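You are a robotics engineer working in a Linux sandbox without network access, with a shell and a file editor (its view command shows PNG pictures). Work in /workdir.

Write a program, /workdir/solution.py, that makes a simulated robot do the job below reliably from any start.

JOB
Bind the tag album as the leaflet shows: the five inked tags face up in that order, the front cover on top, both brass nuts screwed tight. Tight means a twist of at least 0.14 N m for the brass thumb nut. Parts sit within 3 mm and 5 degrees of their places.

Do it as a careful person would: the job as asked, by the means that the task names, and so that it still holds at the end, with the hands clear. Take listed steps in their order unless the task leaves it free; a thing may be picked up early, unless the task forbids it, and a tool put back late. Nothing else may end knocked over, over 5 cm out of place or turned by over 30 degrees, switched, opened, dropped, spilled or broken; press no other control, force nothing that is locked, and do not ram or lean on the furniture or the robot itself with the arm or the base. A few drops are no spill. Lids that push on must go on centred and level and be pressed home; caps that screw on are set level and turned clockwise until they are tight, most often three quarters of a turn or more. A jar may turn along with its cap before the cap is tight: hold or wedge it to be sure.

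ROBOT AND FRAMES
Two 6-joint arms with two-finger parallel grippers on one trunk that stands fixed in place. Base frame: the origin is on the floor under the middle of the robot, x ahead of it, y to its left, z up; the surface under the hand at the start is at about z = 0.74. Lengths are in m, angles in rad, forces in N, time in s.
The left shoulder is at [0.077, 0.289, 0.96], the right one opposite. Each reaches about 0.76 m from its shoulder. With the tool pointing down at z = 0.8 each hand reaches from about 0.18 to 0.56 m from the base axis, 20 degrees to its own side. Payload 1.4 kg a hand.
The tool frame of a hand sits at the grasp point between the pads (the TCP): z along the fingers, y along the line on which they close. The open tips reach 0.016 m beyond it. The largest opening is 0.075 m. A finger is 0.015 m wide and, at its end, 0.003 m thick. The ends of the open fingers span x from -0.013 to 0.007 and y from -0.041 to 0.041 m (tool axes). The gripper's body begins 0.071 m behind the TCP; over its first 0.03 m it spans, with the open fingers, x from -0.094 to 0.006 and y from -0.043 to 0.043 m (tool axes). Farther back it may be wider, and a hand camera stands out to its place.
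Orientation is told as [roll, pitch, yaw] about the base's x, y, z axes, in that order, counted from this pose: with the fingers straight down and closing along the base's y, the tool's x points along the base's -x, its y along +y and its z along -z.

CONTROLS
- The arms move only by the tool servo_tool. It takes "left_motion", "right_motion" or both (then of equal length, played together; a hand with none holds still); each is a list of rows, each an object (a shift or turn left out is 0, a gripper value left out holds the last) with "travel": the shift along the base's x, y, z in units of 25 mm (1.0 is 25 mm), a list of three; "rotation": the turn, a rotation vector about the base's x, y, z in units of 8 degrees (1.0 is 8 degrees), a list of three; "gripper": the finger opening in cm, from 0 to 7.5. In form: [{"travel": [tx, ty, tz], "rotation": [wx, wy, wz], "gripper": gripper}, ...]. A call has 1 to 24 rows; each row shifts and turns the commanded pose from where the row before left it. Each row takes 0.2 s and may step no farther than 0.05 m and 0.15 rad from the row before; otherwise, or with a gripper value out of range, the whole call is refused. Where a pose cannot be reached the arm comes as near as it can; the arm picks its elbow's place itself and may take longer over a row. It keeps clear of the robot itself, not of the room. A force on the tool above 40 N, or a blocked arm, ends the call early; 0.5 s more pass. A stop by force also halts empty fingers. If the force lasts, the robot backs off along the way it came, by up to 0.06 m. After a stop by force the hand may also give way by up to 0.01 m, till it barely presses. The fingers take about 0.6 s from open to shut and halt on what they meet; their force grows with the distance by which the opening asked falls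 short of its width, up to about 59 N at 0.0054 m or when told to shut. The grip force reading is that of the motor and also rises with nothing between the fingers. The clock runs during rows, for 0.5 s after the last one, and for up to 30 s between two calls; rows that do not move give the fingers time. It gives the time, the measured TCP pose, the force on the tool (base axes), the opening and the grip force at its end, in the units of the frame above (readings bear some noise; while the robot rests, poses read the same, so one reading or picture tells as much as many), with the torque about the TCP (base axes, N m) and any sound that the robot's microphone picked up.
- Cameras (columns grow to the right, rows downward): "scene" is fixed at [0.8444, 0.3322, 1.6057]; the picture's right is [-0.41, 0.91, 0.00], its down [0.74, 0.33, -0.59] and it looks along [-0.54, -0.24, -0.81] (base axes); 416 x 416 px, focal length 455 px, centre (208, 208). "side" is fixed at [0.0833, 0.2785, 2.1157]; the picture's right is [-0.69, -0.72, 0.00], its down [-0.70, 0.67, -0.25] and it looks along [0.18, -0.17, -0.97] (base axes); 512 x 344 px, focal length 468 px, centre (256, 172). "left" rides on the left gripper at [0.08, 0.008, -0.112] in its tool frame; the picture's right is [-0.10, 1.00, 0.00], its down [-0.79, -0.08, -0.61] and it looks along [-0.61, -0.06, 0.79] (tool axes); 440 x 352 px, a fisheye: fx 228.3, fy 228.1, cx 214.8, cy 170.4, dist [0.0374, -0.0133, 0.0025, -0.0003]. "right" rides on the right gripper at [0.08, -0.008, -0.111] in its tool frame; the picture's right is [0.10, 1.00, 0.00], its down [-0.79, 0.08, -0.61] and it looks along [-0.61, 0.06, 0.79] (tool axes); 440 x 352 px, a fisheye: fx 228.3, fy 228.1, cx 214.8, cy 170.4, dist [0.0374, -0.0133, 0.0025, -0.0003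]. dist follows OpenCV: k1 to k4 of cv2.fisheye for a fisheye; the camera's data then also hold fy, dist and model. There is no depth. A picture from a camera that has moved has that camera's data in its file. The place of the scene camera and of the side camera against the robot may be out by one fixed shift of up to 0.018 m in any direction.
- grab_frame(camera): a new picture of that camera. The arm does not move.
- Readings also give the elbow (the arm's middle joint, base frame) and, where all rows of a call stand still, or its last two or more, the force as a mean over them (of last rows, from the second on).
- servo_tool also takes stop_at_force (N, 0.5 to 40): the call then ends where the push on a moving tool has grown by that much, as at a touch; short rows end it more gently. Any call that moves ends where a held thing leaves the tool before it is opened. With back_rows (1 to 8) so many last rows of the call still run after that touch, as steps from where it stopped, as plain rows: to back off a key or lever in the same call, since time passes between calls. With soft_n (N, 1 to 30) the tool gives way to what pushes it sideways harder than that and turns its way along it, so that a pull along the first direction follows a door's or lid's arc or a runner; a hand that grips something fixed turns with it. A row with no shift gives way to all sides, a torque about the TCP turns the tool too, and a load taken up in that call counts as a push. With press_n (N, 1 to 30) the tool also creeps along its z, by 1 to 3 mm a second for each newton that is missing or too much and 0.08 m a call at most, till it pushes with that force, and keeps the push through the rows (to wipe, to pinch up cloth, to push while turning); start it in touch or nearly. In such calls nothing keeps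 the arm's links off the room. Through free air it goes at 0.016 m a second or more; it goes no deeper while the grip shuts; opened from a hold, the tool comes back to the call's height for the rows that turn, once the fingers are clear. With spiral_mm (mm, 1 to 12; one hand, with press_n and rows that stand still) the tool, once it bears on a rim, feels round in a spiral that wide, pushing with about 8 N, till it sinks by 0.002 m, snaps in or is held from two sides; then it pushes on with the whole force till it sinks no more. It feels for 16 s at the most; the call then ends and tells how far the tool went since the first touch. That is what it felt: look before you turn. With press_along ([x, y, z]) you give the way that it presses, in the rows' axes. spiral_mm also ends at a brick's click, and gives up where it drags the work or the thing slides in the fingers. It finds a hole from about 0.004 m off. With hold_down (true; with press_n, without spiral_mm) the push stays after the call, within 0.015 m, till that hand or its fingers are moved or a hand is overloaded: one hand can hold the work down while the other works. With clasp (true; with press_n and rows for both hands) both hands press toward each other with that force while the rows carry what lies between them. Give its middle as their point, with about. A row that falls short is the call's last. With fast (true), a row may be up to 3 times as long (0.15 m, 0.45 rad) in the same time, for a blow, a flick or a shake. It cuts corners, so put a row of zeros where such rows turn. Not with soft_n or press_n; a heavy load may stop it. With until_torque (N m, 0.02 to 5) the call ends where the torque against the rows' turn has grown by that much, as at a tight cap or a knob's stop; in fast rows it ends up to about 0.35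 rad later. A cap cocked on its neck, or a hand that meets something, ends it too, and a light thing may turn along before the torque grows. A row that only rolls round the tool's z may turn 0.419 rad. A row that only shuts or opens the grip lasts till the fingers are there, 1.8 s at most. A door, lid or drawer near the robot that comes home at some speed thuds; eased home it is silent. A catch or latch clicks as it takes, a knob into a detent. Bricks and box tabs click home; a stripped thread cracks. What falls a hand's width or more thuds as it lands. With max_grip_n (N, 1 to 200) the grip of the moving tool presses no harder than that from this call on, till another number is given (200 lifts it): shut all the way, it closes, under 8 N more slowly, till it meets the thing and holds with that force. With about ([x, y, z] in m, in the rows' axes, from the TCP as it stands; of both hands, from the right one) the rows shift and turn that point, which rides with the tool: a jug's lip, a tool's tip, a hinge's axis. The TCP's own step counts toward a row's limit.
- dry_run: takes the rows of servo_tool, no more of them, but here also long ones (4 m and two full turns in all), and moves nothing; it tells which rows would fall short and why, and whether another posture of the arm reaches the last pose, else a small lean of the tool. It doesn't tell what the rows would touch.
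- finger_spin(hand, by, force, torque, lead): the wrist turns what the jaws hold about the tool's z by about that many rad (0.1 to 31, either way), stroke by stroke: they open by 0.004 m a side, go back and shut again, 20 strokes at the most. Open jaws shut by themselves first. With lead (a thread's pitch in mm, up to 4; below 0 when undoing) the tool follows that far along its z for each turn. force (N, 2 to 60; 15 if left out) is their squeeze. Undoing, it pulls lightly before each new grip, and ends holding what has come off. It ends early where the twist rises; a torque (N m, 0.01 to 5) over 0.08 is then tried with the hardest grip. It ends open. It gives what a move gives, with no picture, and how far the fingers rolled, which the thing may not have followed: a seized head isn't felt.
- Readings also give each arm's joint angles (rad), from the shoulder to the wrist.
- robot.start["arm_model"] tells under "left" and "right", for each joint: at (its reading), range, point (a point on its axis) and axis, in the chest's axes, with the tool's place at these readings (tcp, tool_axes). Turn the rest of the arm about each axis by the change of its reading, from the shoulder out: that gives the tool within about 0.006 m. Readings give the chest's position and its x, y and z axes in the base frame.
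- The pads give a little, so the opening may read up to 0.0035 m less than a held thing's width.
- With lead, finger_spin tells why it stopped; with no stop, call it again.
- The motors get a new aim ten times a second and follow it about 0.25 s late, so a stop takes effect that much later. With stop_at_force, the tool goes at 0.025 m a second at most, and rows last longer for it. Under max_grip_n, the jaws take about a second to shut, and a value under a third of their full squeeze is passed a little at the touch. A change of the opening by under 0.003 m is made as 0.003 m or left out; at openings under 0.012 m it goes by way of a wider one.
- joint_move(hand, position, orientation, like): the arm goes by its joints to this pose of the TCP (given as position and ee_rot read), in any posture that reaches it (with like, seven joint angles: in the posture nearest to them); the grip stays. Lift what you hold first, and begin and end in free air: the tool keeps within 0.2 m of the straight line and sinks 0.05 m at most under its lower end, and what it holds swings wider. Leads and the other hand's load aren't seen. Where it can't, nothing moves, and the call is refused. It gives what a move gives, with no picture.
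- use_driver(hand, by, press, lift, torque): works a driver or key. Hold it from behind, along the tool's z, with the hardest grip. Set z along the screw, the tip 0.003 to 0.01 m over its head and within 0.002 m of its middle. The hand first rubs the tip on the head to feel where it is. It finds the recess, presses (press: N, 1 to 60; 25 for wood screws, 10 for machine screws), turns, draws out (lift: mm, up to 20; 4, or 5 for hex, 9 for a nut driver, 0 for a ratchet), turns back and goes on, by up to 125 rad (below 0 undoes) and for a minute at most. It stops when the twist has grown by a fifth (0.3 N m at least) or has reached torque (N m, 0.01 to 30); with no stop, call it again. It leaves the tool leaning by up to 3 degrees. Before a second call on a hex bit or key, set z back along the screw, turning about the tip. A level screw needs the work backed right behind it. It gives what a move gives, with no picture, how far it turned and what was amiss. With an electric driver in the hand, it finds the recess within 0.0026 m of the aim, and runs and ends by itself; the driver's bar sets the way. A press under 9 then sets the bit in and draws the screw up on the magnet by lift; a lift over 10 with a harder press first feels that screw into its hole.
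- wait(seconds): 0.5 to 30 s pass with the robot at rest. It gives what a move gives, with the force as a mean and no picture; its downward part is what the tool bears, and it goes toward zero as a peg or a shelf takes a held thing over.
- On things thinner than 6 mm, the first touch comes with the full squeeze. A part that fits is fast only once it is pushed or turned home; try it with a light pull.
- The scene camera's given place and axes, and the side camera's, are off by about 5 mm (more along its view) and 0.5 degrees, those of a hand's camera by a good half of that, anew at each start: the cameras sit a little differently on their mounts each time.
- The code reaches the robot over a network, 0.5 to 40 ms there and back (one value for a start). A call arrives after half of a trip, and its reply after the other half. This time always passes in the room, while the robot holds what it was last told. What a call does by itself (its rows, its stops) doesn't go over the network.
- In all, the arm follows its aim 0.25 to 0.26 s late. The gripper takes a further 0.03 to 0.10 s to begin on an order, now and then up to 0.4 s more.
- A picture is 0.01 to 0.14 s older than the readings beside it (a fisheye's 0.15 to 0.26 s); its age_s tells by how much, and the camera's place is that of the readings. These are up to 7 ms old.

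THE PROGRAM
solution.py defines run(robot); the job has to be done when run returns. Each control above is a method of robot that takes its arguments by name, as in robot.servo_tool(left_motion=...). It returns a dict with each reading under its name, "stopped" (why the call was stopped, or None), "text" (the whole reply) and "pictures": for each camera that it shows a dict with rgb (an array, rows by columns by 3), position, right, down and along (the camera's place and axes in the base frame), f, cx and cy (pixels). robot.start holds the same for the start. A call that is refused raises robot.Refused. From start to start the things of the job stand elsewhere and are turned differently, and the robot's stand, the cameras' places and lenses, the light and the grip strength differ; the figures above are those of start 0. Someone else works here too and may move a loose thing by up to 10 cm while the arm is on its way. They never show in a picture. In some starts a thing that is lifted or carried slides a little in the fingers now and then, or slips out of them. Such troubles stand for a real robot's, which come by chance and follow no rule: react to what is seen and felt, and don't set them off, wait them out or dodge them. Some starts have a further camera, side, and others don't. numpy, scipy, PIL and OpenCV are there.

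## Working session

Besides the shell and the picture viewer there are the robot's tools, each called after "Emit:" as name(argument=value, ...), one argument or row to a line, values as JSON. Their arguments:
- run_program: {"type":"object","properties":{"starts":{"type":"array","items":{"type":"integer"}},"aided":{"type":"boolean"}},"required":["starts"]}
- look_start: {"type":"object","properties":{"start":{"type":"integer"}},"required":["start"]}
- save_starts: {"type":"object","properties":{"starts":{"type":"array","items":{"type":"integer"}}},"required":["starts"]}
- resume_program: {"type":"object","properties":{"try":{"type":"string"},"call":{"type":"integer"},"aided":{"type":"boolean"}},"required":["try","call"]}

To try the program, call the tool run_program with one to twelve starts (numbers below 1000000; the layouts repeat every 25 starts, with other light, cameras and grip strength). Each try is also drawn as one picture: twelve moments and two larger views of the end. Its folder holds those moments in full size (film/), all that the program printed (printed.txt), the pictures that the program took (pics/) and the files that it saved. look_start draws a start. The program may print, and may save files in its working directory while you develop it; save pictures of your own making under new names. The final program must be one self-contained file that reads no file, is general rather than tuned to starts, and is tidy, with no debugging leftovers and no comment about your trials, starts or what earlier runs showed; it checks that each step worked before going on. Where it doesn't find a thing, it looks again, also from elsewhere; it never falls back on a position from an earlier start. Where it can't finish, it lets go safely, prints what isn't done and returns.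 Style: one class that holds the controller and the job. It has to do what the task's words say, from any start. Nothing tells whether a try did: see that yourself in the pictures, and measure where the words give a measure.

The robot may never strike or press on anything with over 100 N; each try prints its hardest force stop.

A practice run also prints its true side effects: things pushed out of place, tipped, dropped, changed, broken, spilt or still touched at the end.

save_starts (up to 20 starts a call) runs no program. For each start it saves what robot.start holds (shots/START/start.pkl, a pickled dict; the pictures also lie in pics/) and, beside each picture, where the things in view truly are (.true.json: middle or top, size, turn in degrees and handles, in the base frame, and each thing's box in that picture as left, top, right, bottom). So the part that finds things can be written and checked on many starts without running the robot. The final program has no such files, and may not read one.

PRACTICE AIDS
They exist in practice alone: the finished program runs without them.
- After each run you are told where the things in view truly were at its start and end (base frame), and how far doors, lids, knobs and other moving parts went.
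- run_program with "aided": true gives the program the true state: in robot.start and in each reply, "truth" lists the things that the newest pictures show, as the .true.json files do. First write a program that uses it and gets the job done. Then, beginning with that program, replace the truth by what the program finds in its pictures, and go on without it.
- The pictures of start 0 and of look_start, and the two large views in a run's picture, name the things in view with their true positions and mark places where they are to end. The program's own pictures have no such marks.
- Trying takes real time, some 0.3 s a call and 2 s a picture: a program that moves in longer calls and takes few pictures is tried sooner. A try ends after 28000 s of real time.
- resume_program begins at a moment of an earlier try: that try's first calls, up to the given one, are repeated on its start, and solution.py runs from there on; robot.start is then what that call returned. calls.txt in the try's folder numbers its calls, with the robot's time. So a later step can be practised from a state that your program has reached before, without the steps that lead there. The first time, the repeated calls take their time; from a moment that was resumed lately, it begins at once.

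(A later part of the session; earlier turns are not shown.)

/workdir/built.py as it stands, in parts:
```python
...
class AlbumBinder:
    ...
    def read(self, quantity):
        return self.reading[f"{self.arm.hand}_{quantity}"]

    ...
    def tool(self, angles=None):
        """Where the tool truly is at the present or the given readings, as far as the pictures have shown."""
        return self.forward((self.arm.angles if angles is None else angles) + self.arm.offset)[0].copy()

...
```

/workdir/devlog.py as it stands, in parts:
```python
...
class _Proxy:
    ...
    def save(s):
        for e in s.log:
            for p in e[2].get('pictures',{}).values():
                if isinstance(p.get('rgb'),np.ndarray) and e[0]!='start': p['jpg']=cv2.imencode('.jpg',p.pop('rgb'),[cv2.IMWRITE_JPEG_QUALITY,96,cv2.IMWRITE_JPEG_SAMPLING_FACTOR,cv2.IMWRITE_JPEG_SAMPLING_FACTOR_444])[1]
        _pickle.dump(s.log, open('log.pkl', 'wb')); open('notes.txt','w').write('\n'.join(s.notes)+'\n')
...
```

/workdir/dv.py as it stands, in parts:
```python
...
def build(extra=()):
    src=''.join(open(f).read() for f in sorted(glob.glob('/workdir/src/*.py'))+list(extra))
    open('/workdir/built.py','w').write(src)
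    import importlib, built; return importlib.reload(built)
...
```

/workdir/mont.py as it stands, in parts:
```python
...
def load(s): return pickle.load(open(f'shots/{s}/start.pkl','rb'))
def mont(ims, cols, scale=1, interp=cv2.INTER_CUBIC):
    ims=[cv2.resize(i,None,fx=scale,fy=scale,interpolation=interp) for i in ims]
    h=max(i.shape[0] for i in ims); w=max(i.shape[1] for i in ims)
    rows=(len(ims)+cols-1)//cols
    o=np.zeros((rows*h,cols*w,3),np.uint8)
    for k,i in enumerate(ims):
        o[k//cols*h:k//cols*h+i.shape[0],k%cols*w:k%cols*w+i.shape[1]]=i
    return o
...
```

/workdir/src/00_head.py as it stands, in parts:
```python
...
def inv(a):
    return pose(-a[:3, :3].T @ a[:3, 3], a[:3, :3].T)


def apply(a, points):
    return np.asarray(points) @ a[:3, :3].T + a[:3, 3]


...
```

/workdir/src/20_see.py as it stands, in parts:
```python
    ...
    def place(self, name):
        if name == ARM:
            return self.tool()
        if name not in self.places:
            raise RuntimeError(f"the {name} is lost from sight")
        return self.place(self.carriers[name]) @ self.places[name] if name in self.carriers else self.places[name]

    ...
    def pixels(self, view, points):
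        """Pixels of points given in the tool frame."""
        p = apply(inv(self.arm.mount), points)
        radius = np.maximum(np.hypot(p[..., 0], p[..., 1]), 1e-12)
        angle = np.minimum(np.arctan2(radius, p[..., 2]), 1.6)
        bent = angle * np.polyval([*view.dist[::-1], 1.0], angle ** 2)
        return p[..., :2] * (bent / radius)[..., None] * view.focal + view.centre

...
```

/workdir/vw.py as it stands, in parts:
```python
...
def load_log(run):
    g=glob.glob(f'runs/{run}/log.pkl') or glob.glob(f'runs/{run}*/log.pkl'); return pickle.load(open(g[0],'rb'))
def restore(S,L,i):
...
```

```bash
cd /workdir && for s in 1 2; do echo "=== $s"; sed -n '/== add_nut/,$p' runs/045_start$s/notes.txt | grep -v "settle\|signs\|refit\| lower " | cut -c1-170 | head -110; done
```

```text
=== 1
275 326s r == add_nut first nut
277 329s r try first nut 0.82 24 0.96 0.0
278 330s r nut grip 0.45
285 338s r grip first nut 0.0191 23.2
301 354s r DROP first nut [384.2  61.9 787.5]
303 357s r MISHAP dropped first nut
309 370s l try album back 0.66 42 1.0 0.0
309 370s l try album back 0.66 42 0.79 0.0
311 372s l try left board 0.43 34 1.0 0.0
313 375s l spot 10 10 0.32 [590.5 -98.2 757.5] False
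313 375s l spot 0 0 1.03 [379.1  69.9 769.9] True
315 378s l spot 0 0 1.04 [379.8  69.5 769.9] True
317 380s l spot 0 0 1.11 [378.8  69.8 769.9] True
320 388s l spot 0 12 0.9 [378.2  68.3 769.9] True
322 390s l spot 0 9 0.95 [378.2  69.  769.9] True
322 390s l rests 0 [0, -53, -99, -99, -88, -74, -78, -84, -81, -86, -106, -102, -83, -83, -89, -94, -85, -75, -75, -80, -94, -94, -100, -101, -98, -96]
323 391s l tip 0.62 0.15 0.0 0.15 0
325 393s l spot 0 0 0.95 [378.2  69.7 769.9] True
327 394s l spot 0 8 0.97 [379.1  68.9 769.9] True
329 397s l spot 0 8 0.91 [379.1  68.2 769.9] True
330 399s l grip fallen nut 0.0197 22.3
344 416s l try album back 0.72 40 0.98 0.0
344 416s l try album back 0.72 40 0.7 0.0
346 418s l spot 0 0 1.04 [393.9  38.7 769.9] True
348 420s l spot 0 14 0.86 [394.6  38.3 769.9] True
350 423s l spot 0 13 0.91 [393.7  38.6 769.9] True
353 430s l spot 0 0 0.94 [394.4  38.7 769.9] True
355 433s l spot 0 0 0.93 [393.6  38.8 769.9] True
355 433s l rests 0 [0, -34, -65, -74, -70, -59, -63, -66, -72, -70, -73, -73, -62, -51, -50, -51, -49, -42, -44, -57, -64, -63, -59, -56, -54, -55]
357 436s l try first nut 0.7 24 1.0 0.0
358 437s l nut grip 0.25
365 445s l grip first nut 0.0188 24.0
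381 463s l pull -1.9 -0.4
384 468s l == add_nut second nut
388 478s r try album back 0.61 32 1.0 0.0
388 478s r try album back 0.61 37 0.78 0.0
390 481s r try right board 0.46 44 1.0 0.0
390 481s r spot 12 12 0.7 [606.5 -98.6 757.5] True
392 484s r spot 11 11 0.66 [606.6 -97.2 757.5] True
394 488s r spot 10 10 0.49 [607.4 -94.4 757.5] True
398 497s r spot 10 1 0.55 [ 609.3 -100.8  757.5] True
401 502s r spot 9 8 0.68 [ 608.2 -100.7  757.5] True
401 502s r rests 9 [-17, -17, -26, -29, -37, -34, -24, -21, -7, 0, -1, -15, -23, -27, -27, -32, -32, -33, -29, -36, -26, -21, -18, -28, -28, -28]
402 503s r tip -0.49 0.6 -1.34 0.6 0
404 506s r spot 10 12 0.63 [605.8 -99.1 757.5] True
406 508s r spot 10 13 0.43 [608.7 -98.3 757.5] True
408 510s r spot 1 1 0.63 [612.8 -96.8 752.5] True
408 510s r MISHAP the fallen nut is not where it was
413 518s r try album back 0.61 36 1.0 0.0
413 518s r try album back 0.61 39 0.77 0.0
415 522s r try right board 0.44 41 1.0 0.0
415 522s r spot 7 7 0.71 [607.9 -98.  757.5] True
417 525s r spot 7 10 0.66 [607.  -95.8 757.5] True
419 528s r spot 9 2 0.5 [608.8 -94.4 757.5] True
422 536s r spot 9 1 0.6 [610.7 -99.  757.5] True
425 540s r spot 9 8 0.74 [609.3 -98.2 757.5] True
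425 540s r rests 9 [-27, -28, -35, -38, -43, -42, -38, -30, -10, 0, -7, -24, -33, -34, -37, -41, -39, -38, -38, -45, -31, -25, -27, -36, -37, -37]
426 541s r tip -0.5 0.6 -1.34 0.6 0
428 544s r spot 9 12 0.63 [607.1 -97.3 757.5] True
430 546s r spot 9 13 0.48 [608.6 -97.6 757.5] True
432 548s r spot 0 1 0.59 [608.4 -97.5 755.3] True
434 550s r spot 0 0 0.6 [608.4 -97.5 755.3] True
435 552s r grip fallen nut 0.0191 25.4
454 581s l try left board 0.36 28 1.0 0.0
454 581s l try album back 0.68 42 1.0 0.0
454 581s l try album back 0.68 37 0.68 0.0
456 583s l try left board 0.33 28 0.96 0.0
456 583s l spot 0 0 1.05 [406.   41.9 769.9] True
458 586s l spot 0 16 0.83 [406.   41.9 769.9] True
460 589s l spot 0 12 0.78 [406.   41.9 769.9] True
463 596s l spot 0 0 0.97 [405.1  42.4 769.9] True
465 599s l spot 0 19 0.9 [405.1  42.4 769.9] True
465 599s l rests 0 [0, -37, -66, -71, -66, -48, -41, -35, -46, -53, -56, -56, -51, -51, -51, -50, -42, -32, -27, -30, -37, -45, -48, -49, -51, -60]
467 602s l try left board 0.34 27 1.0 0.0
467 602s l try second nut 0.74 24 0.92 0.0
468 603s l nut grip 0.25
475 611s l grip second nut 0.0191 23.9
487 623s l DROP second nut [429.9  68.8 784.1]
489 626s l MISHAP dropped second nut
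494 632s l try left board 0.38 30 1.0 0.0
494 632s l try album back 0.6 39 1.0 0.0
494 632s l try album back 0.6 33 0.64 0.0
496 634s l spot 0 0 1.13 [435.8  64.3 769.9] True
498 637s l spot 0 0 1.12 [435.5  63.6 769.9] True
500 640s l spot 0 0 1.11 [434.2  62.7 769.9] True
503 647s l spot 0 0 1.13 [436.1  66.  769.9] True
505 650s l spot 0 0 1.12 [436.1  65.3 769.9] True
505 650s l rests 0 [0, -38, -133, -126, -123, -115, -106, -96, -101, -99, -115, -129, -124, -122, -119, -113, -107, -96, -91, -95, -111, -115, -123, -127, -129, -132]
507 653s l try second nut 0.87 24 0.92 0.0
508 654s l nut grip 0.25
515 662s l grip second nut 0.0191 23.9
518 664s l lost album back 30 81
521 668s l try album back 0.34 29 0.34 0.0
521 668s l try album back 0.34 24 0.25 0.0
531 683s l try album back 0.47 56 0.48 0.0
531 683s l try album back 0.47 53 0.36 0.0
531 683s l try album back 0.36 21 0.19 0.0
531 683s l try album back 0.36 20 0.0 0.0
531 683s l MISHAP the album back is no longer where it was
539 698s l try left board 0.37 29 1.0 0.0
539 698s l try album back 0.63 40 1.0 0.0
539 698s l try album back 0.63 34 0.71 0.0
541 700s l spot 0 0 1.12 [428.2  69.4 769.9] True
543 703s l spot 0 0 1.12 [428.   68.7 769.9] True
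545 706s l spot 0 0 1.12 [426.4  68.8 769.9] True
548 713s l spot 0 0 1.13 [428.5  71.5 769.9] True
550 716s l spot 0 0 1.13 [428.4  70.8 769.9] True
550 716s l rests 0 [0, -41, -133, -127, -122, -113, -111, -107, -117, -118, -134, -138, -126, -123, -123, -118, -112, -101, -94, -101, -117, -121, -127, -128, -130, -130]
552 718s l try second nut 0.86 24 0.88 0.0
553 719s l nut grip 0.25
=== 2
301 342s r == add_nut first nut
303 345s r try first nut 0.85 24 1.0 0.0
304 346s r nut grip 0.25
315 358s r grip first nut 0.019 21.3
323 366s r DROP first nut [360.   12.4 799.9]
325 369s r MISHAP dropped first nut
331 381s l try album back 0.7 42 0.93 0.0
331 381s l try album back 0.7 42 0.64 0.0
333 383s l spot 0 0 0.99 [336.2   7.8 769.9] True
335 386s l spot 0 13 0.85 [335.9   7.1 769.9] True
337 389s l spot 25 25 1.02 [335.5   7.9 772.1] True
340 396s l spot 0 9 0.66 [337.5   9.7 769.9] True
342 399s l spot 0 11 0.41 [336.7   9.1 769.9] True
342 399s l rests 0 [0, -61, -14, -27, -36, -67, -85, -79, -48, -33, -22, -12, -4, -6, -14, -28, -34, -49, -61, -67, -58, -56, -32, -13, -16, -11]
343 400s l tip -0.65 0.15 0.0 0.15 0
345 404s l spot 12 25 0.86 [335.6   8.3 772.1] True
347 406s l spot 25 25 1.03 [335.6   8.3 772.1] True
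347 406s l MISHAP the fallen nut is not where it was
352 413s l try album back 0.7 40 1.0 0.0
352 413s l try album back 0.7 40 0.7 0.0
354 415s l spot 3 3 0.8 [334.2  10.5 772.1] True
356 418s l spot 25 25 0.87 [334.5   9.4 772.1] True
358 421s l spot 25 23 0.98 [335.8   8.4 772.1] True
361 428s l spot 25 9 0.58 [335.8   7.7 772.1] True
363 431s l spot 24 10 0.45 [335.    7.8 772.1] True
363 431s l rests 24 [-21, -85, -17, -31, -43, -78, -89, -90, -52, -25, -5, -7, -3, -9, -21, -36, -46, -57, -68, -75, -62, -51, -19, -1, 0, -4]
364 432s l tip -1.34 0.15 -1.57 0.15 0
367 438s l spot 25 25 1.0 [335.7   8.1 772.1] True
369 440s l spot 25 25 1.13 [336.    7.4 772.1] True
371 442s l spot 25 25 1.2 [336.7   7.9 772.1] True
372 444s l grip fallen nut 0.019 20.4
390 471s r try album back 0.65 37 0.92 0.0
390 471s r try album back 0.65 37 0.76 0.0
392 473s r spot 3 3 0.44 [ 685.4 -160.1  749.5] False
392 473s r spot 0 0 1.04 [394.7  -7.3 769.9] True
394 476s r spot 0 11 0.91 [396.4  -7.1 769.9] True
396 478s r spot 23 24 0.66 [395.   -7.5 772.1] True
399 485s r spot 11 12 0.82 [395.7  -6.1 772.1] True
401 488s r spot 11 11 0.89 [395.3  -7.2 772.1] True
401 488s r rests 11 [-45, -103, -62, -90, -109, -107, -88, -73, -57, -36, -12, 0, -8, -25, -40, -70, -104, -113, -97, -82, -56, -37, -17, -4, -18, -43]
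402 489s r tip 0.07 0.15 -1.57 0.15 0
404 491s r spot 11 22 0.9 [395.1  -6.5 772.1] True
406 493s r spot 23 0 0.98 [395.4  -7.2 772.1] True
408 495s r spot 23 0 1.05 [394.6  -7.7 772.1] True
410 497s r spot 23 0 1.05 [394.6  -7.7 772.1] True
411 499s r grip fallen nut 0.019 20.7
426 522s r try album back 0.65 39 1.0 0.0
426 522s r try album back 0.65 39 0.77 0.0
428 524s r spot 23 23 0.52 [ 682.9 -164.   749.5] False
428 524s r spot 17 17 0.67 [398.7 -12.4 772.1] True
430 526s r spot 17 4 0.64 [400.4 -12.9 772.1] True
432 529s r spot 17 16 0.79 [399.6 -12.8 772.1] True
435 536s r spot 17 17 0.59 [398.9 -12.4 772.1] True
437 539s r spot 17 17 0.72 [398.7 -11.7 772.1] True
437 539s r rests 17 [-101, -134, -74, -49, -32, -36, -45, -66, -84, -97, -114, -123, -111, -91, -64, -53, -16, 0, -26, -52, -79, -101, -110, -115, -111, -101]
438 540s r tip -1.49 0.6 1.57 -0.7 0
441 547s r spot 17 17 0.97 [399.4 -13.  772.1] True
443 549s r spot 17 16 0.99 [398.2 -12.2 772.1] True
445 551s r spot 17 15 0.93 [398.5 -11.5 772.1] True
446 553s r grip fallen nut 0.0194 21.6
462 580s r try album back 0.67 42 0.95 0.0
462 580s r try album back 0.67 42 0.81 0.0
464 582s r spot 0 0 1.08 [397.2 -11.1 769.9] True
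466 584s r spot 0 0 1.0 [397.2 -10.4 769.9] True
468 587s r spot 0 0 0.9 [397.2 -10.4 769.9] True
471 594s r spot 0 0 0.89 [396.6 -10.  769.9] True
473 597s r spot 0 0 0.95 [397.5 -10.3 769.9] True
473 597s r rests 0 [0, -44, -73, -76, -77, -81, -76, -68, -70, -56, -61, -69, -77, -92, -82, -80, -74, -69, -65, -63, -56, -48, -43, -47, -54, -72]
475 599s r try first nut 0.75 24 0.92 0.0
476 600s r nut grip 0.25
489 613s r grip first nut 0.0187 23.0
503 626s r pull -2.1 0.1
506 631s r == add_nut second nut
509 636s r try album back 0.63 33 1.0 0.0
509 636s r try album back 0.63 39 0.72 0.0
511 639s r try right board 0.46 38 1.0 0.0
511 639s r spot 18 18 0.85 [ 463.5 -240.3  757.5] True
513 642s r spot 18 21 0.79 [ 463.5 -240.3  757.5] True
515 644s r spot 18 18 0.8 [ 463.5 -240.3  757.5] True
518 651s r spot 21 24 0.84 [ 463.1 -241.3  757.5] True
520 654s r spot 21 22 0.89 [ 463.1 -241.3  757.5] True
520 654s r rests 21 [-9, -43, -28, -29, -40, -36, -33, -23, -15, -14, -27, -47, -53, -51, -37, -25, -30, -24, -22, -11, -1, 0, -11, -29, -36, -37]
521 655s r tip -0.44 0.6 1.57 -0.7 0
523 658s r spot 20 18 0.68 [ 462.  -240.9  757.5] True
525 660s r spot 0 6 0.64 [ 463.1 -241.1  755.3] True
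527 662s r spot 0 1 0.7 [ 463.1 -241.1  755.3] True
529 664s r spot 0 1 0.71 [ 463.  -240.4  755.3] True
531 666s r spot 0 1 0.68 [ 463.  -240.4  755.3] True
532 668s r grip fallen nut 0.0187 22.1
565 707s r MISHAP the hand does not come to rest at the album back
571 717s r try album back 0.63 34 0.97 0.0
571 717s r try album back 0.63 38 0.68 0.0
573 719s r spot 3 3 0.47 [ 682.7 -162.8  749.5] False
573 719s r spot 18 18 0.7 [401.5 -13.5 772.1] True
575 722s r spot 18 17 0.66 [403.1 -13.3 772.1] True
577 725s r spot 17 16 0.89 [403.2 -12.6 772.1] True
580 732s r spot 18 18 0.62 [401.  -12.1 772.1] True
582 734s r spot 17 17 0.71 [401.  -12.1 772.1] True
582 734s r rests 17 [-76, -118, -71, -50, -27, -27, -35, -53, -72, -83, -91, -108, -109, -106, -73, -53, -23, 0, -3, -26, -54, -79, -92, -100, -101, -97]
583 735s r tip -1.49 0.6 1.57 -0.7 0
586 742s r spot 17 18 0.98 [402.8 -13.2 772.1] True
588 744s r spot 17 9 0.95 [405.4 -14.1 772.1] True
590 746s r spot 17 19 1.0 [404.  -13.1 772.1] True
592 748s r spot 17 19 0.94 [402.9 -11.4 772.1] True
594 750s r spot 17 19 0.95 [402.7 -12.1 772.1] True
595 752s r grip fallen nut 0.019 21.2
627 790s r MISHAP the hand does not come to rest at the album back
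633 800s r try album back 0.62 35 0.91 0.0
633 800s r try album back 0.62 39 0.67 0.0
635 802s r spot 0 0 1.12 [393.6 -14.4 769.9] True
```

```bash
cd /workdir && cat vw.py t6.py
```

```text
import sys; from dv import *
def load_log(run):
    g=glob.glob(f'runs/{run}/log.pkl') or glob.glob(f'runs/{run}*/log.pkl'); return pickle.load(open(g[0],'rb'))
def restore(S,L,i):
    import copy
    class B(S.AlbumBinder):
        def say(s,*a): print('  ',*a)
    b=B(types.SimpleNamespace(start=L[0][2])); m=L[i][3]
    b.reading=[r for n,k,r,_ in L[:i+1] if 'left_position' in r][-1]
    b.__dict__.update(copy.deepcopy(m['state']))
    for h,d in m['arms'].items(): b.arms[h].__dict__.update(copy.deepcopy(d))
    b.arm=b.arms[m['hand']]; p=dict(L[i][2]['pictures'][m['hand']])
    if 'jpg' in p: p['rgb']=cv2.imdecode(p['jpg'],1)
    return b,b.make_view(p),m
def replay(S,L,i):
    j=max(k for k in range(i) if L[k][0]=='grab_frame' and isinstance(L[k][3],dict))
    b,v,m=restore(S,L,j)
    for k in range(j+1,i):
        if 'left_position' in L[k][2]: b.note(L[k][2])
    p=dict(L[i][2]['pictures'][b.arm.hand])
    if 'jpg' in p: p['rgb']=cv2.imdecode(p['jpg'],1)
    return b,b.make_view(p)
def overlay(S,b,v,scale=2,box=(0,0,440,300),label=''):
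    im=cv2.resize((255*(np.clip(v.image*np.median(b.arm.woods,axis=0)/128,0,255)/255.)**.75).astype(np.uint8),None,fx=scale,fy=scale,interpolation=cv2.INTER_CUBIC)
    P=lambda u:tuple(int(round(x)) for x in np.clip(((np.asarray(u,float)+.5)*scale-.5)*8,-1e6,1e6))
    for n,m in v.edges.items():
        for s,g in zip(v.strips.get(n,[]),m): cv2.line(im,P(s[1]),P(s[-2]),(0,255,255) if g else (255,0,0),1,cv2.LINE_AA,3)
    x0,y0,x1,y1=[int(t*scale) for t in box]; im=im[y0:y1,x0:x1].copy(); cv2.putText(im,str(label),(4,18),0,.6,(255,255,0),2); return im
def show(S,L,i,scale=2,box=(60,0,380,250),raw=False,gamma=.75):
    b,v,m=restore(S,L,i)
    im=cv2.resize((255*(np.clip(v.image*np.median(b.arm.woods,axis=0)/128,0,255)/255.)**gamma).astype(np.uint8),None,fx=scale,fy=scale,interpolation=cv2.INTER_CUBIC)
    P=lambda u:tuple(int(round(x)) for x in np.clip(((np.asarray(u,float)+.5)*scale-.5)*8,-1e6,1e6))
    if not raw:
        for n,(st,good) in m['edges'].items():
            for s,g in zip(st,good): cv2.line(im,P(s[0]),P(s[1]),(0,255,255) if g else (255,0,0),1,cv2.LINE_AA,3)
        if S.BACK in b.places:
            for p in S.POSTS: cv2.circle(im,P(b.pixels(v,S.apply(b.in_tool(S.BACK),[*p,S.POST_HEIGHT]))),10,(255,255,255),-1,cv2.LINE_AA,3)
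        n=b.held()
        if n:
            for p in (S.POSTS if n in S.LEAVES else [(0,0)]): cv2.circle(im,P(b.pixels(v,S.apply(b.in_tool(n),[*p,0]))),20,(0,255,0),1,cv2.LINE_AA,3)
    x0,y0,x1,y1=[int(t*scale) for t in box]; im=im[y0:y1,x0:x1].copy(); cv2.putText(im,str(i),(4,18),0,.6,(255,255,0),2); return im
if __name__=='__main__':
    import argparse; A=argparse.ArgumentParser(); A.add_argument('run'); A.add_argument('calls'); A.add_argument('-s',type=float,default=1.3); A.add_argument('-c',type=int,default=3); A.add_argument('-b',default='60,0,380,250'); A.add_argument('-r',action='store_true'); A.add_argument('-v',action='store_true'); a=A.parse_args()
    S=build(); L=load_log(a.run); idx=[]
    for t in a.calls.split(','):
        lo,hi=(t.split('-')*2)[:2]; idx+=[i for i in range(int(lo),min(int(hi)+1,len(L))) if L[i][0]=='grab_frame' and isinstance(L[i][3],dict)]
    if a.v:
        for i in idx: print(i,{k:(round(x[1].mean(),2),len(x[1])) for k,x in L[i][3]['edges'].items()})
    save('v/a.png',mont([show(S,L,i,a.s,[int(x) for x in a.b.split(',')],a.r) for i in idx],a.c))
from vw import *
run=sys.argv[1]; L=load_log(run); lo,hi=map(int,sys.argv[2].split('-')); last={}
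for i in range(lo,hi+1):
    s=''
    for t in L[i][2].get('truth',[]):
        if any(k in t['name'] for k in sys.argv[3:]):
            v=(tuple(t['centre']),t['yaw'],t['tilt'])
            if v not in last.get(t['name'],[])[-2:]: s+=' | %s %s y%d t%d'%(t['name'].replace('album','').strip()[:6],t['centre'],t['yaw'],t['tilt']); last.setdefault(t['name'],[]).append(v)
    if s: print(i,s)
```

```bash
cd /workdir && export OMP_NUM_THREADS=1 && python t6.py 045_start1 486-560 nut back | cut -c1-200 | head -30; python vw.py 045_start1 505,507,510,514,516,518,521,523,525 -b 0,0,440,300 -s 1.0
```

```text
486  | back [0.416, 0.043, 0.755] y-90 t0 | brass  [0.447, 0.061, 0.782] y60 t1 | brass  [0.381, 0.061, 0.774] y112 t0
487  | back [0.415, 0.044, 0.755] y-89 t0 | brass  [0.444, 0.063, 0.773] y60 t0 | brass  [0.38, 0.061, 0.773] y113 t0
488  | brass  [0.444, 0.063, 0.774] y60 t0 | brass  [0.38, 0.061, 0.774] y113 t0
489  | brass  [0.444, 0.063, 0.773] y60 t0 | brass  [0.38, 0.061, 0.773] y113 t0
490  | brass  [0.444, 0.063, 0.774] y60 t0 | brass  [0.38, 0.061, 0.774] y113 t0
515  | brass  [0.38, 0.062, 0.774] y113 t0
516  | brass  [0.444, 0.063, 0.774] y60 t0
517  | back [0.409, 0.048, 0.785] y-89 t2 | brass  [0.439, 0.066, 0.803] y60 t2 | brass  [0.375, 0.065, 0.804] y113 t2
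519  | back [0.406, 0.05, 0.792] y-89 t2 | brass  [0.436, 0.068, 0.81] y60 t2 | brass  [0.372, 0.067, 0.812] y113 t2
520  | back [0.362, 0.032, 0.825] y-93 t8 | brass  [0.395, 0.047, 0.841] y56 t8 | brass  [0.331, 0.05, 0.848] y109 t8
522  | back [0.398, 0.039, 0.859] y-90 t9 | brass  [0.43, 0.056, 0.875] y60 t9 | brass  [0.366, 0.055, 0.883] y112 t9
524  | back [0.27, 0.051, 0.864] y-100 t8 | brass  [0.305, 0.062, 0.88] y49 t8 | brass  [0.242, 0.073, 0.887] y101 t8
526  | back [0.35, 0.129, 0.861] y-81 t9 | brass  [0.379, 0.15, 0.877] y68 t9 | brass  [0.317, 0.14, 0.885] y121 t9
528  | back [0.347, -0.047, 0.863] y-103 t8 | brass  [0.382, -0.038, 0.879] y47 t8 | brass  [0.32, -0.025, 0.887] y99 t8
530  | back [0.448, 0.04, 0.856] y-86 t3 | brass  [0.477, 0.06, 0.874] y63 t3 | brass  [0.413, 0.055, 0.876] y116 t3
532  | back [0.448, 0.041, 0.856] y-86 t3
533  | back [0.412, 0.047, 0.787] y-89 t0 | brass  [0.442, 0.065, 0.805] y60 t0 | brass  [0.378, 0.064, 0.805] y113 t0
534  | back [0.407, 0.049, 0.755] y-89 t0 | brass  [0.437, 0.068, 0.773] y60 t0 | brass  [0.373, 0.067, 0.773] y113 t0
535  | brass  [0.373, 0.067, 0.774] y113 t0
536  | brass  [0.437, 0.068, 0.774] y60 t0
560  | brass  [0.436, 0.067, 0.774] y60 t0 | brass  [0.372, 0.066, 0.774] y113 t0
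```

View /workdir/v/a.png

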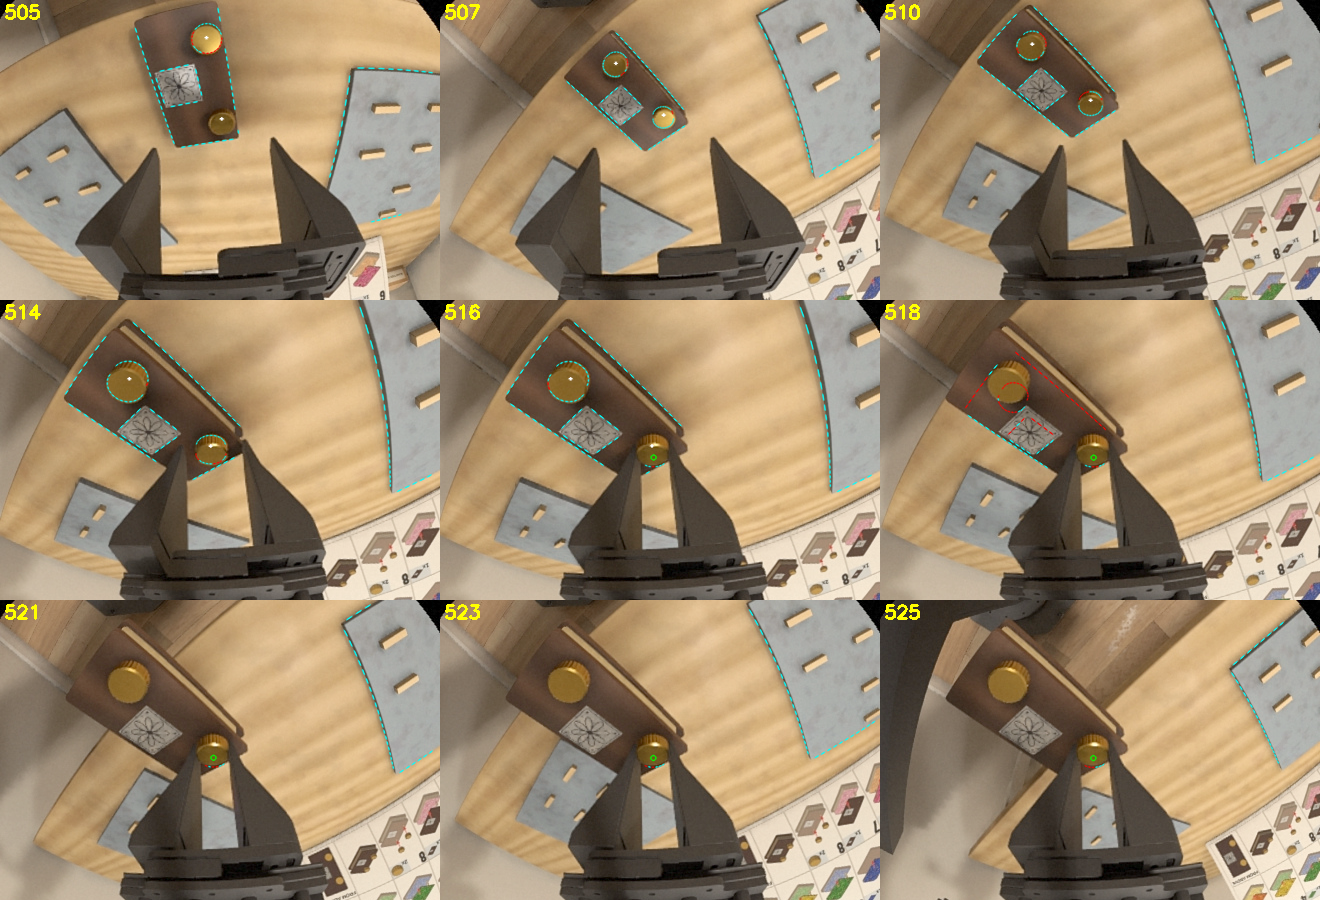

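```bash
cd /workdir && export OMP_NUM_THREADS=1 && for s in 1 2 3 4 5 6; do echo "=== $s"; sed -n '/== add_nut/,$p' runs/045_start$s/notes.txt | grep "DROP\|MISHAP\| tip \|rests\|grip f\|grip s\|pull" | sed 's/\[.*, .*\]//' | cut -c1-110 | head -34; done 2>&1 | sed -n '45,200p'; python - <<'E'
from vw import *
L=load_log('045_start2'); print([t for t in L[333][2]['truth'] if 'nut' in t['name']])
E
```

```text
372 444s l grip fallen nut 0.019 20.4
401 488s r rests 11 
402 489s r tip 0.07 0.15 -1.57 0.15 0
411 499s r grip fallen nut 0.019 20.7
437 539s r rests 17 
438 540s r tip -1.49 0.6 1.57 -0.7 0
446 553s r grip fallen nut 0.0194 21.6
473 597s r rests 0 
489 613s r grip first nut 0.0187 23.0
503 626s r pull -2.1 0.1
520 654s r rests 21 
521 655s r tip -0.44 0.6 1.57 -0.7 0
532 668s r grip fallen nut 0.0187 22.1
565 707s r MISHAP the hand does not come to rest at the album back
582 734s r rests 17 
583 735s r tip -1.49 0.6 1.57 -0.7 0
595 752s r grip fallen nut 0.019 21.2
627 790s r MISHAP the hand does not come to rest at the album back
644 817s r rests 0 
684 862s r MISHAP the hand does not come to rest at the second nut
700 887s r rests 0 
712 906s r MISHAP the second nut is no longer where it was
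739 946s r rests 0 
771 977s r MISHAP the hand does not come to rest at the second nut
787 1000s r rests 0 
801 1016s r grip second nut 0.019 22.6
=== 3
306 361s r grip first nut 0.0191 23.6
320 374s r DROP first nut [345.5   7.4 793.7]
322 377s r MISHAP dropped first nut
347 419s l rests 13 
348 419s l tip -1.08 0.6 1.57 -0.7 0
365 440s l MISHAP the fallen nut is not where it was
382 470s l rests 14 
383 471s l tip -0.81 0.6 1.57 -0.7 0
397 487s l MISHAP the fallen nut is not where it was
413 514s l rests 13 
414 514s l tip -1.08 0.6 1.57 -0.7 0
424 529s l grip fallen nut 0.0198 22.9
452 574s l rests 0 
455 578s l MISHAP the first nut is out of reach
471 606s r rests 0 
483 620s r grip first nut 0.0188 24.2
503 643s r pull -2.9 -2.0
520 670s r rests 0 
554 711s r grip second nut 0.0191 23.4
570 726s r DROP second nut [420.3  -2.6 796.4]
572 729s r MISHAP dropped second nut
588 754s r rests 0 
600 774s r MISHAP the second nut is no longer where it was
627 816s r rests 0 
639 835s r MISHAP the second nut is no longer where it was
670 884s r rests 0 
692 916s r grip second nut 0.0191 23.6
708 941s r MISHAP the album back is no longer where it was
721 963s r MISHAP the album back is no longer where it was
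734 985s r MISHAP the album back is no longer where it was
753 1017s r rests 0 
765 1037s r MISHAP the second nut is no longer where it was
792 1078s r rests 0 
804 1098s r MISHAP the second nut is no longer where it was
=== 4
300 362s r grip first nut 0.0188 23.8
306 367s r DROP first nut [ 407.7 -129.7  819.9]
308 370s r MISHAP dropped first nut
323 392s r rests 0 
337 407s r grip first nut 0.0186 22.4
357 427s r pull -1.8 0.6
374 455s r rests 0 
384 467s r grip second nut 0.0188 22.9
392 474s r DROP second nut [396.8 -26.1 794. ]
394 476s r MISHAP the right arm stopped early (stopped in row 2 (right hand): the held thing left the tool; th
410 500s r rests 0 
424 516s r grip second nut 0.0188 22.9
440 540s r MISHAP the album back is no longer where it was
453 562s r MISHAP the album back is no longer where it was
472 595s r rests 0 
486 610s r grip second nut 0.0188 23.4
502 634s r MISHAP the album back is no longer where it was
515 656s r MISHAP the album back is no longer where it was
528 678s r MISHAP the album back is no longer where it was
547 710s r rests 0 
561 726s r grip second nut 0.0188 23.9
574 744s r MISHAP the album back is no longer where it was
587 764s r MISHAP the album back is no longer where it was
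600 786s r MISHAP the album back is no longer where it was
619 818s r rests 0 
631 831s r grip second nut 0.0188 23.3
644 848s r MISHAP the album back is no longer where it was
=== 5
262 315s r grip first nut 0.0188 22.2
270 323s r DROP first nut [342.1 -23.2 829.1]
272 326s r MISHAP dropped first nut
287 347s r rests 0 
302 366s r MISHAP the first nut is not where it was
318 392s r rests 21 
319 393s r tip -0.4 0.6 1.57 -0.7 0
332 408s r grip fallen nut 0.0189 21.8
365 447s r MISHAP the hand does not come to rest at the album back
381 473s r rests 17 
382 474s r tip -1.45 0.6 1.57 -0.7 0
393 489s r MISHAP the hand does not come to rest at the fallen nut
410 517s r rests 0 
420 533s r MISHAP the first nut is no longer where it was
447 574s r rests 17 
448 575s r tip -1.47 0.6 1.57 -0.7 0
461 592s r MISHAP the hand does not come to rest at the fallen nut
478 620s r rests 0 
488 636s r MISHAP the first nut is no longer where it was
515 677s r rests 16 
516 678s r tip -1.73 0.6 1.57 -0.7 0
524 691s r grip fallen nut 0.0196 22.1
556 732s r MISHAP the hand does not come to rest at the album back
572 758s r rests 0 
592 781s r grip first nut 0.0189 20.5
607 804s r MISHAP the album back is no longer where it was
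627 839s r rests 0 
647 861s r grip first nut 0.0189 20.9
662 884s r MISHAP the album back is no longer where it was
=== 6
343 410s r grip first nut 0.0188 23.1
353 420s r DROP first nut [352.5  -9.9 795. ]
355 423s r MISHAP dropped first nut
371 447s r rests 0 
391 476s r grip first nut 0.019 23.1
418 503s r pull 5.3 10.0
440 526s r pull -2.4 0.1
463 562s r rests 1 
464 563s r tip 0.72 0.6 1.57 -0.7 0
468 569s r MISHAP the fallen nut is not where it was
485 601s l rests 1 
486 602s l tip 0.07 0.6 1.8 -0.7 0
495 614s l grip fallen nut 0.019 21.4
522 659s r rests 24 
523 660s r tip -1.19 0.15 -0.0 0.15 0
537 678s r grip fallen nut 0.0115 21.3
564 715s r rests 5 
565 716s r tip 1.7 0.6 1.57 -0.7 0
580 733s r grip fallen nut 0.0193 21.5
611 768s r MISHAP the hand does not come to rest at the album back
628 795s r rests 0 
640 816s r MISHAP the second nut is no longer where it was
667 857s r rests 0 
679 877s r MISHAP the second nut is no longer where it was
706 918s r rests 0 
718 940s r MISHAP the second nut is no longer where it was
745 980s r rests 0 
757 1000s r MISHAP the second nut is no longer where it was
784 1041s r rests 0 
796 1062s r MISHAP the second nut is no longer where it was
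823 1104s r rests 0 
855 1134s r MISHAP the hand does not come to rest at the second nut
872 1160s r rests 0 
884 1182s r MISHAP the second nut is no longer where it was
[{'name': 'brass thumb nut', 'centre': [0.343, 0.014, 0.772], 'size': [0.02, 0.02, 0.012], 'yaw': 149.0, 'tilt': 86, 'foot_top_z': [0.758, 0.786]}, {'name': 'brass thumb nut', 'centre': [0.46, -0.222, 0.754], 'size': [0.02, 0.02, 0.012], 'yaw': 83.0, 'tilt': 0, 'foot_top_z': [0.748, 0.76]}]
```

```bash
cd /workdir && export OMP_NUM_THREADS=1 && sed -n '/^628 /,/^640 /p' runs/045_start6/notes.txt | cut -c1-150; sed -n '/^580 /,/^611 /p' runs/045_start6/notes.txt | cut -c1-150;  sed -n '/^588 /,/^600 /p' runs/045_start3/notes.txt | cut -c1-150; python t6.py 045_start6 560-640 nut | cut -c1-150; python vw.py 045_start6 577,579,583,585,587,589,595,610,628,630,632 -b 0,0,440,300 -s 0.9 -c 4
```

```text
628 795s r spot 0 0 1.04 [403.5 -28.1 769.9] True
628 795s r rests 0 [0, -45, -96, -103, -102, -107, -105, -104, -92, -82, -79, -86, -91, -102, -93, -94, -95, -96, -90, -88, -82, -72, -67, -69, -79, -
630 798s r try second nut 0.65 24 0.58 0.0
634 804s r try right board 0.34 30 1.0 0.0
636 809s r refit album back 58 62 82
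640 816s r try second nut 0.88 24 0.62 0.0
580 733s r grip fallen nut 0.0193 21.5
588 743s r settle 0 6.3 [ -1.7  -1.8  -9.4  20.3  13.1 -11.5]
590 745s r settle 1 6.53 [ -1.9  -1.2  -9.7  26.8  24.8 -19.3]
592 748s r settle 2 6.1 [-3.7  0.6 -8.9 11.9 15.7 -4.3]
594 750s r settle 3 6.01 [ -3.9   0.5  -8.8  14.   13.  -13.7]
596 752s r settle 4 6.06 [ -3.8   0.6  -8.9   7.2  17.4 -13.4]
598 754s r settle 5 6.05 [ -3.7   0.8  -8.9  -0.5  23.2 -13.4]
600 756s r settle 6 6.02 [ -4.    0.6  -8.8  -3.5  20.8 -26.5]
602 758s r settle 7 6.02 [ -3.9   0.7  -8.8  -8.4  23.3 -26.2]
604 760s r settle 8 6.06 [ -4.    0.8  -8.8 -14.   24.6 -28. ]
606 762s r settle 9 6.01 [ -4.    0.7  -8.7 -22.5  28.5 -36.5]
608 764s r settle 10 6.13 [ -4.    0.8  -8.9 -32.7  31.9 -39.6]
610 766s r settle 11 6.11 [ -4.    0.7  -8.9 -39.5  34.8 -43.3]
611 768s r MISHAP the hand does not come to rest at the album back
588 754s r spot 0 0 1.12 [429.8  -6.8 769.9] True
588 754s r rests 0 [0, -29, -120, -124, -124, -130, -127, -122, -104, -85, -84, -92, -102, -118, -128, -138, -139, -135, -128, -122, -118, -102, -92, 
594 764s r try right board 0.37 33 1.0 0.0
596 768s r refit album back 45 49 60
600 774s r MISHAP the second nut is no longer where it was
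560  | brass  [0.412, -0.048, 0.772] y36 t86 | brass  [0.379, -0.023, 0.774] y116 t0
580  | brass  [0.41, -0.05, 0.772] y38 t87
581  | brass  [0.409, -0.05, 0.811] y38 t87 | brass  [0.379, -0.023, 0.774] y116 t0
582  | brass  [0.407, -0.042, 0.814] y29 t14
584  | brass  [0.413, -0.044, 0.787] y30 t13 | brass  [0.379, -0.023, 0.774] y116 t0
586  | brass  [0.413, -0.045, 0.785] y31 t11 | brass  [0.379, -0.023, 0.773] y116 t0
589  | brass  [0.413, -0.045, 0.785] y31 t10 | brass  [0.379, -0.024, 0.773] y116 t0
591  | brass  [0.415, -0.047, 0.785] y30 t11
593  | brass  [0.415, -0.047, 0.785] y31 t11 | brass  [0.379, -0.024, 0.773] y116 t0
595  | brass  [0.415, -0.048, 0.785] y31 t12
599  | brass  [0.415, -0.048, 0.784] y31 t12 | brass  [0.379, -0.024, 0.773] y116 t0
603  | brass  [0.415, -0.048, 0.784] y31 t13
605  | brass  [0.415, -0.047, 0.784] y32 t13 | brass  [0.379, -0.024, 0.773] y116 t0
607  | brass  [0.379, -0.024, 0.773] y117 t0
608  | brass  [0.415, -0.047, 0.784] y32 t13
609  | brass  [0.415, -0.047, 0.784] y32 t14 | brass  [0.378, -0.024, 0.773] y117 t0
611  | brass  [0.415, -0.047, 0.784] y33 t14
612  | brass  [0.41, -0.049, 0.768] y34 t0 | brass  [0.37, -0.03, 0.773] y116 t0
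613  | brass  [0.37, -0.03, 0.774] y116 t0
614  | brass  [0.41, -0.049, 0.768] y34 t0
```

View /workdir/v/a.png

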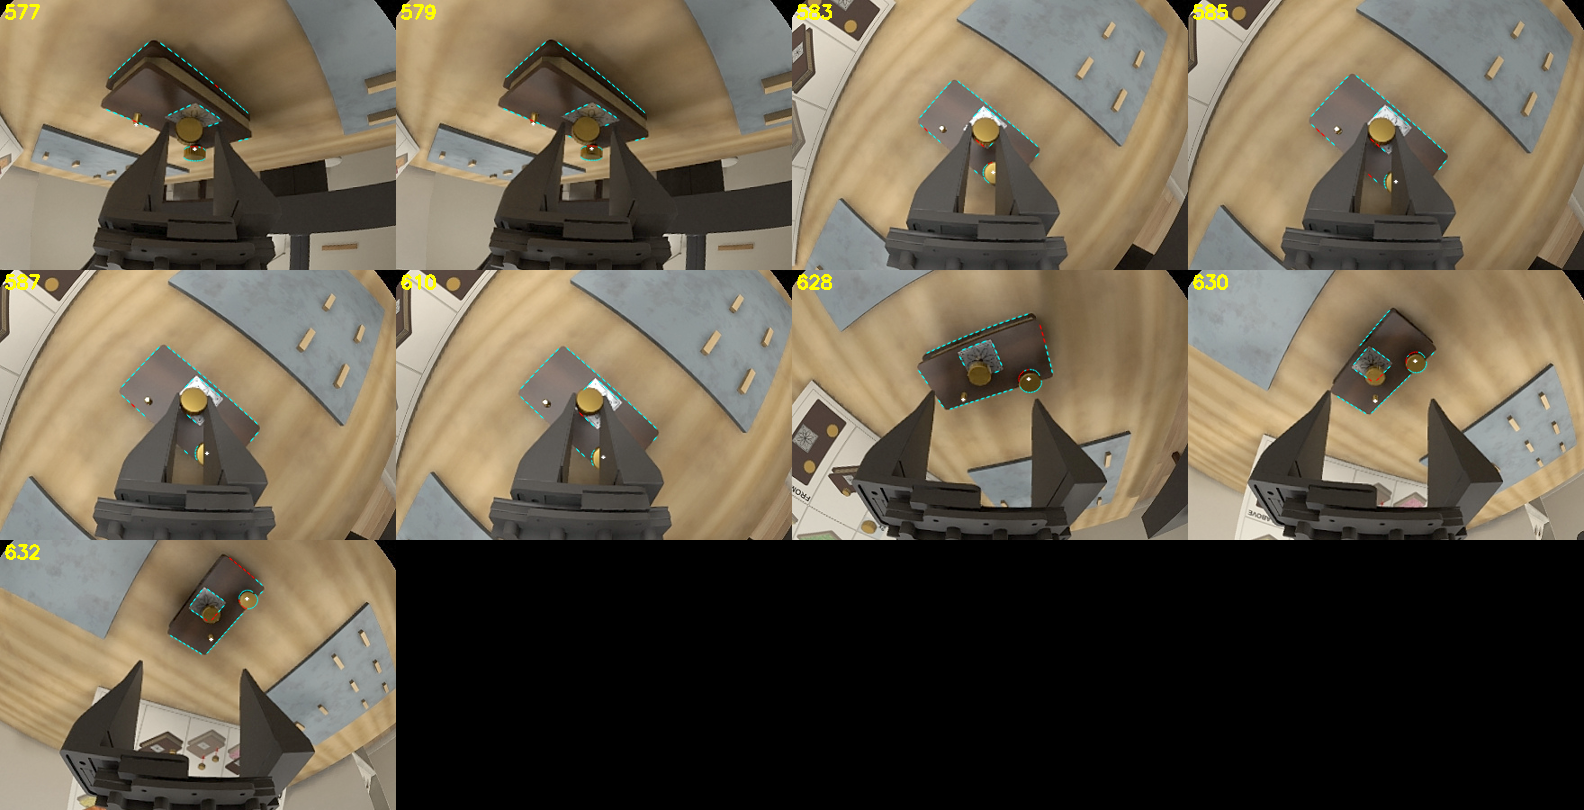

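```bash
cd /workdir && export OMP_NUM_THREADS=1 && cat > w1.py <<'E'
"""collects the groups of views that precede each 'rests' line, with the true pose of the nut"""
from vw import *
import re
S=build(); groups=[]
for run in sys.argv[1:]:
  for d in sorted(glob.glob(f'runs/{run}*')):
    L=pickle.load(open(d+'/log.pkl','rb')); notes=open(d+'/notes.txt').read().split('\n'); cur=[]
    for l in notes:
        w=l.split()
        if len(w)<4: continue
        if w[3] in('MISHAP','grip','tip','=='): cur=[]
        if w[3]=='spot' and w[-1]=='True' and int(w[0]) not in cur: cur.append(int(w[0]))
        if w[3]=='rests':
            views=[]
            for i in cur[-5:]:
                b,v,m=restore(S,L,i)
                if S.FALLEN not in b.places: continue
                p=b.place(S.FALLEN)[:3,3]
                T=[t for j in range(i,max(i-12,0),-1) for t in L[j][2].get('truth',[]) if 'nut' in t['name']]
                t=min(T,key=lambda t:np.linalg.norm(np.array(t['centre'])-p)>0.02)
                views.append((i,t))
            if views: groups.append((d,int(w[4]),views))
            cur=[]
pickle.dump(groups,open('w1.pkl','wb'))
for k,(d,r,v) in enumerate(groups): print(k,d[5:],'rest',r,v[0][0],len(v),v[-1][1]['centre'],v[-1][1]['tilt'],v[-1][1]['yaw'])
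E
python w1.py 045
```

```text
0 045_start1 rest 0 313 5 [0.388, 0.067, 0.771] 45 134.0
1 045_start1 rest 0 346 5 [0.406, 0.036, 0.768] 0 112.0
2 045_start1 rest 9 390 5 [0.602, -0.102, 0.754] 0 101.0
3 045_start1 rest 9 415 5 [0.602, -0.102, 0.754] 0 101.0
4 045_start1 rest 0 456 5 [0.416, 0.039, 0.768] 0 53.0
5 045_start1 rest 0 496 5 [0.444, 0.063, 0.774] 0 60.0
6 045_start1 rest 0 541 5 [0.437, 0.068, 0.774] 0 60.0
7 045_start1 rest 0 601 5 [0.433, 0.071, 0.774] 0 60.0
8 045_start1 rest 0 669 5 [0.424, 0.079, 0.774] 0 60.0
9 045_start2 rest 0 333 5 [0.343, 0.014, 0.772] 86 149.0
10 045_start2 rest 24 354 5 [0.343, 0.014, 0.772] 86 149.0
11 045_start2 rest 11 392 5 [0.385, 0.004, 0.772] 86 135.0
12 045_start2 rest 17 428 5 [0.387, 0.0, 0.772] 86 39.0
13 045_start2 rest 0 464 5 [0.385, 0.005, 0.768] 0 -175.0
14 045_start2 rest 21 511 5 [0.46, -0.222, 0.754] 0 83.0
15 045_start2 rest 17 573 5 [0.348, 0.022, 0.774] 0 -169.0
16 045_start2 rest 0 635 5 [0.338, 0.014, 0.774] 0 -170.0
17 045_start2 rest 0 691 5 [0.338, 0.014, 0.774] 0 -170.0
18 045_start2 rest 0 730 5 [0.379, 0.001, 0.768] 0 -14.0
19 045_start2 rest 0 778 5 [0.379, 0.001, 0.768] 0 -14.0
20 045_start2 rest 0 823 5 [0.409, 0.031, 0.77] 22 -19.0
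21 045_start2 rest 0 857 5 [0.37, -0.003, 0.768] 0 -54.0
22 045_start3 rest 13 338 5 [0.388, 0.043, 0.75] 86 -12.0
23 045_start3 rest 14 372 5 [0.388, 0.043, 0.75] 86 -12.0
24 045_start3 rest 13 404 5 [0.388, 0.043, 0.75] 86 -12.0
25 045_start3 rest 0 443 5 [0.375, -0.004, 0.768] 0 97.0
26 045_start3 rest 0 462 5 [0.375, -0.004, 0.768] 0 97.0
27 045_start3 rest 0 511 5 [0.377, -0.004, 0.768] 0 96.0
28 045_start3 rest 0 579 5 [0.414, 0.006, 0.774] 0 92.0
29 045_start3 rest 0 618 5 [0.414, 0.006, 0.774] 0 92.0
30 045_start3 rest 0 661 5 [0.414, 0.006, 0.774] 0 92.0
31 045_start3 rest 0 744 5 [0.41, 0.004, 0.774] 0 88.0
32 045_start3 rest 0 783 5 [0.41, 0.004, 0.774] 0 88.0
33 045_start3 rest 0 826 5 [0.41, 0.004, 0.774] 0 88.0
34 045_start3 rest 0 887 5 [0.406, 0.002, 0.774] 0 81.0
35 045_start4 rest 0 314 5 [0.414, -0.129, 0.746] 0 106.0
36 045_start4 rest 0 365 5 [0.414, -0.129, 0.746] 0 106.0
37 045_start4 rest 0 401 5 [0.415, -0.023, 0.774] 0 118.0
38 045_start4 rest 0 463 5 [0.408, -0.026, 0.774] 0 117.0
39 045_start4 rest 0 538 5 [0.403, -0.03, 0.774] 0 117.0
40 045_start4 rest 0 610 5 [0.399, -0.031, 0.774] 0 117.0
41 045_start5 rest 0 278 5 [0.353, -0.027, 0.774] 0 121.0
42 045_start5 rest 21 309 5 [0.493, -0.237, 0.754] 0 167.0
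43 045_start5 rest 17 372 5 [0.384, -0.056, 0.772] 86 -133.0
44 045_start5 rest 0 401 5 [0.351, -0.029, 0.774] 0 122.0
45 045_start5 rest 17 438 5 [0.384, -0.056, 0.772] 86 -133.0
46 045_start5 rest 0 469 5 [0.351, -0.029, 0.774] 0 122.0
47 045_start5 rest 16 506 5 [0.384, -0.056, 0.772] 86 -133.0
48 045_start5 rest 0 563 5 [0.378, -0.057, 0.768] 0 111.0
49 045_start5 rest 0 618 5 [0.374, -0.06, 0.768] 0 110.0
50 045_start6 rest 0 362 5 [0.39, -0.013, 0.768] 0 81.0
51 045_start6 rest 1 454 5 [0.393, 0.012, 0.746] 180 -83.0
52 045_start6 rest 1 476 5 [0.393, 0.012, 0.746] 180 -83.0
53 045_start6 rest 24 513 5 [0.379, -0.023, 0.774] 0 116.0
54 045_start6 rest 5 555 5 [0.412, -0.048, 0.772] 86 36.0
55 045_start6 rest 0 619 5 [0.41, -0.049, 0.768] 0 34.0
56 045_start6 rest 0 658 5 [0.41, -0.049, 0.768] 0 34.0
57 045_start6 rest 0 697 5 [0.41, -0.049, 0.768] 0 34.0
58 045_start6 rest 0 736 5 [0.41, -0.049, 0.768] 0 34.0
59 045_start6 rest 0 775 5 [0.41, -0.049, 0.768] 0 34.0
60 045_start6 rest 0 814 5 [0.41, -0.049, 0.768] 0 34.0
61 045_start6 rest 0 862 5 [0.41, -0.048, 0.768] 0 34.0
62 045_start6 rest 0 902 5 [0.41, -0.048, 0.768] 0 34.0
```

```bash
cd /workdir && export OMP_NUM_THREADS=1 && cat > w2.py <<'E'
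from vw import *
S=build(); G=pickle.load(open('w1.pkl','rb')); ims=[]; logs={}
for k in map(int,sys.argv[1].split(',')):
    d,r,views=G[k]; L=logs.setdefault(d,pickle.load(open(d+'/log.pkl','rb')))
    for i,t in (views+views[-1:]*5)[:5]:
        b,v,m=restore(S,L,i); p=b.place(S.FALLEN)[:3,3]
        x,y=b.pixels(v,S.apply(S.inv(b.tool()),p))
        im=(255*(np.clip(v.image*np.median(b.arm.woods,axis=0)/128,0,255)/255.)**.75).astype(np.uint8)
        c=cv2.resize(cv2.getRectSubPix(im,(44,44),(float(x),float(y))),(150,150),interpolation=cv2.INTER_CUBIC)
        cv2.putText(c,f'{k} t{t["tilt"]}',(2,14),0,.45,(255,0,0),1); ims.append(c)
save('v/a.png',mont(ims,10))
E
python w2.py 0,2,9,10,11,12,14,20,22,35,42,51,53,54
```

```text
(no output)
```

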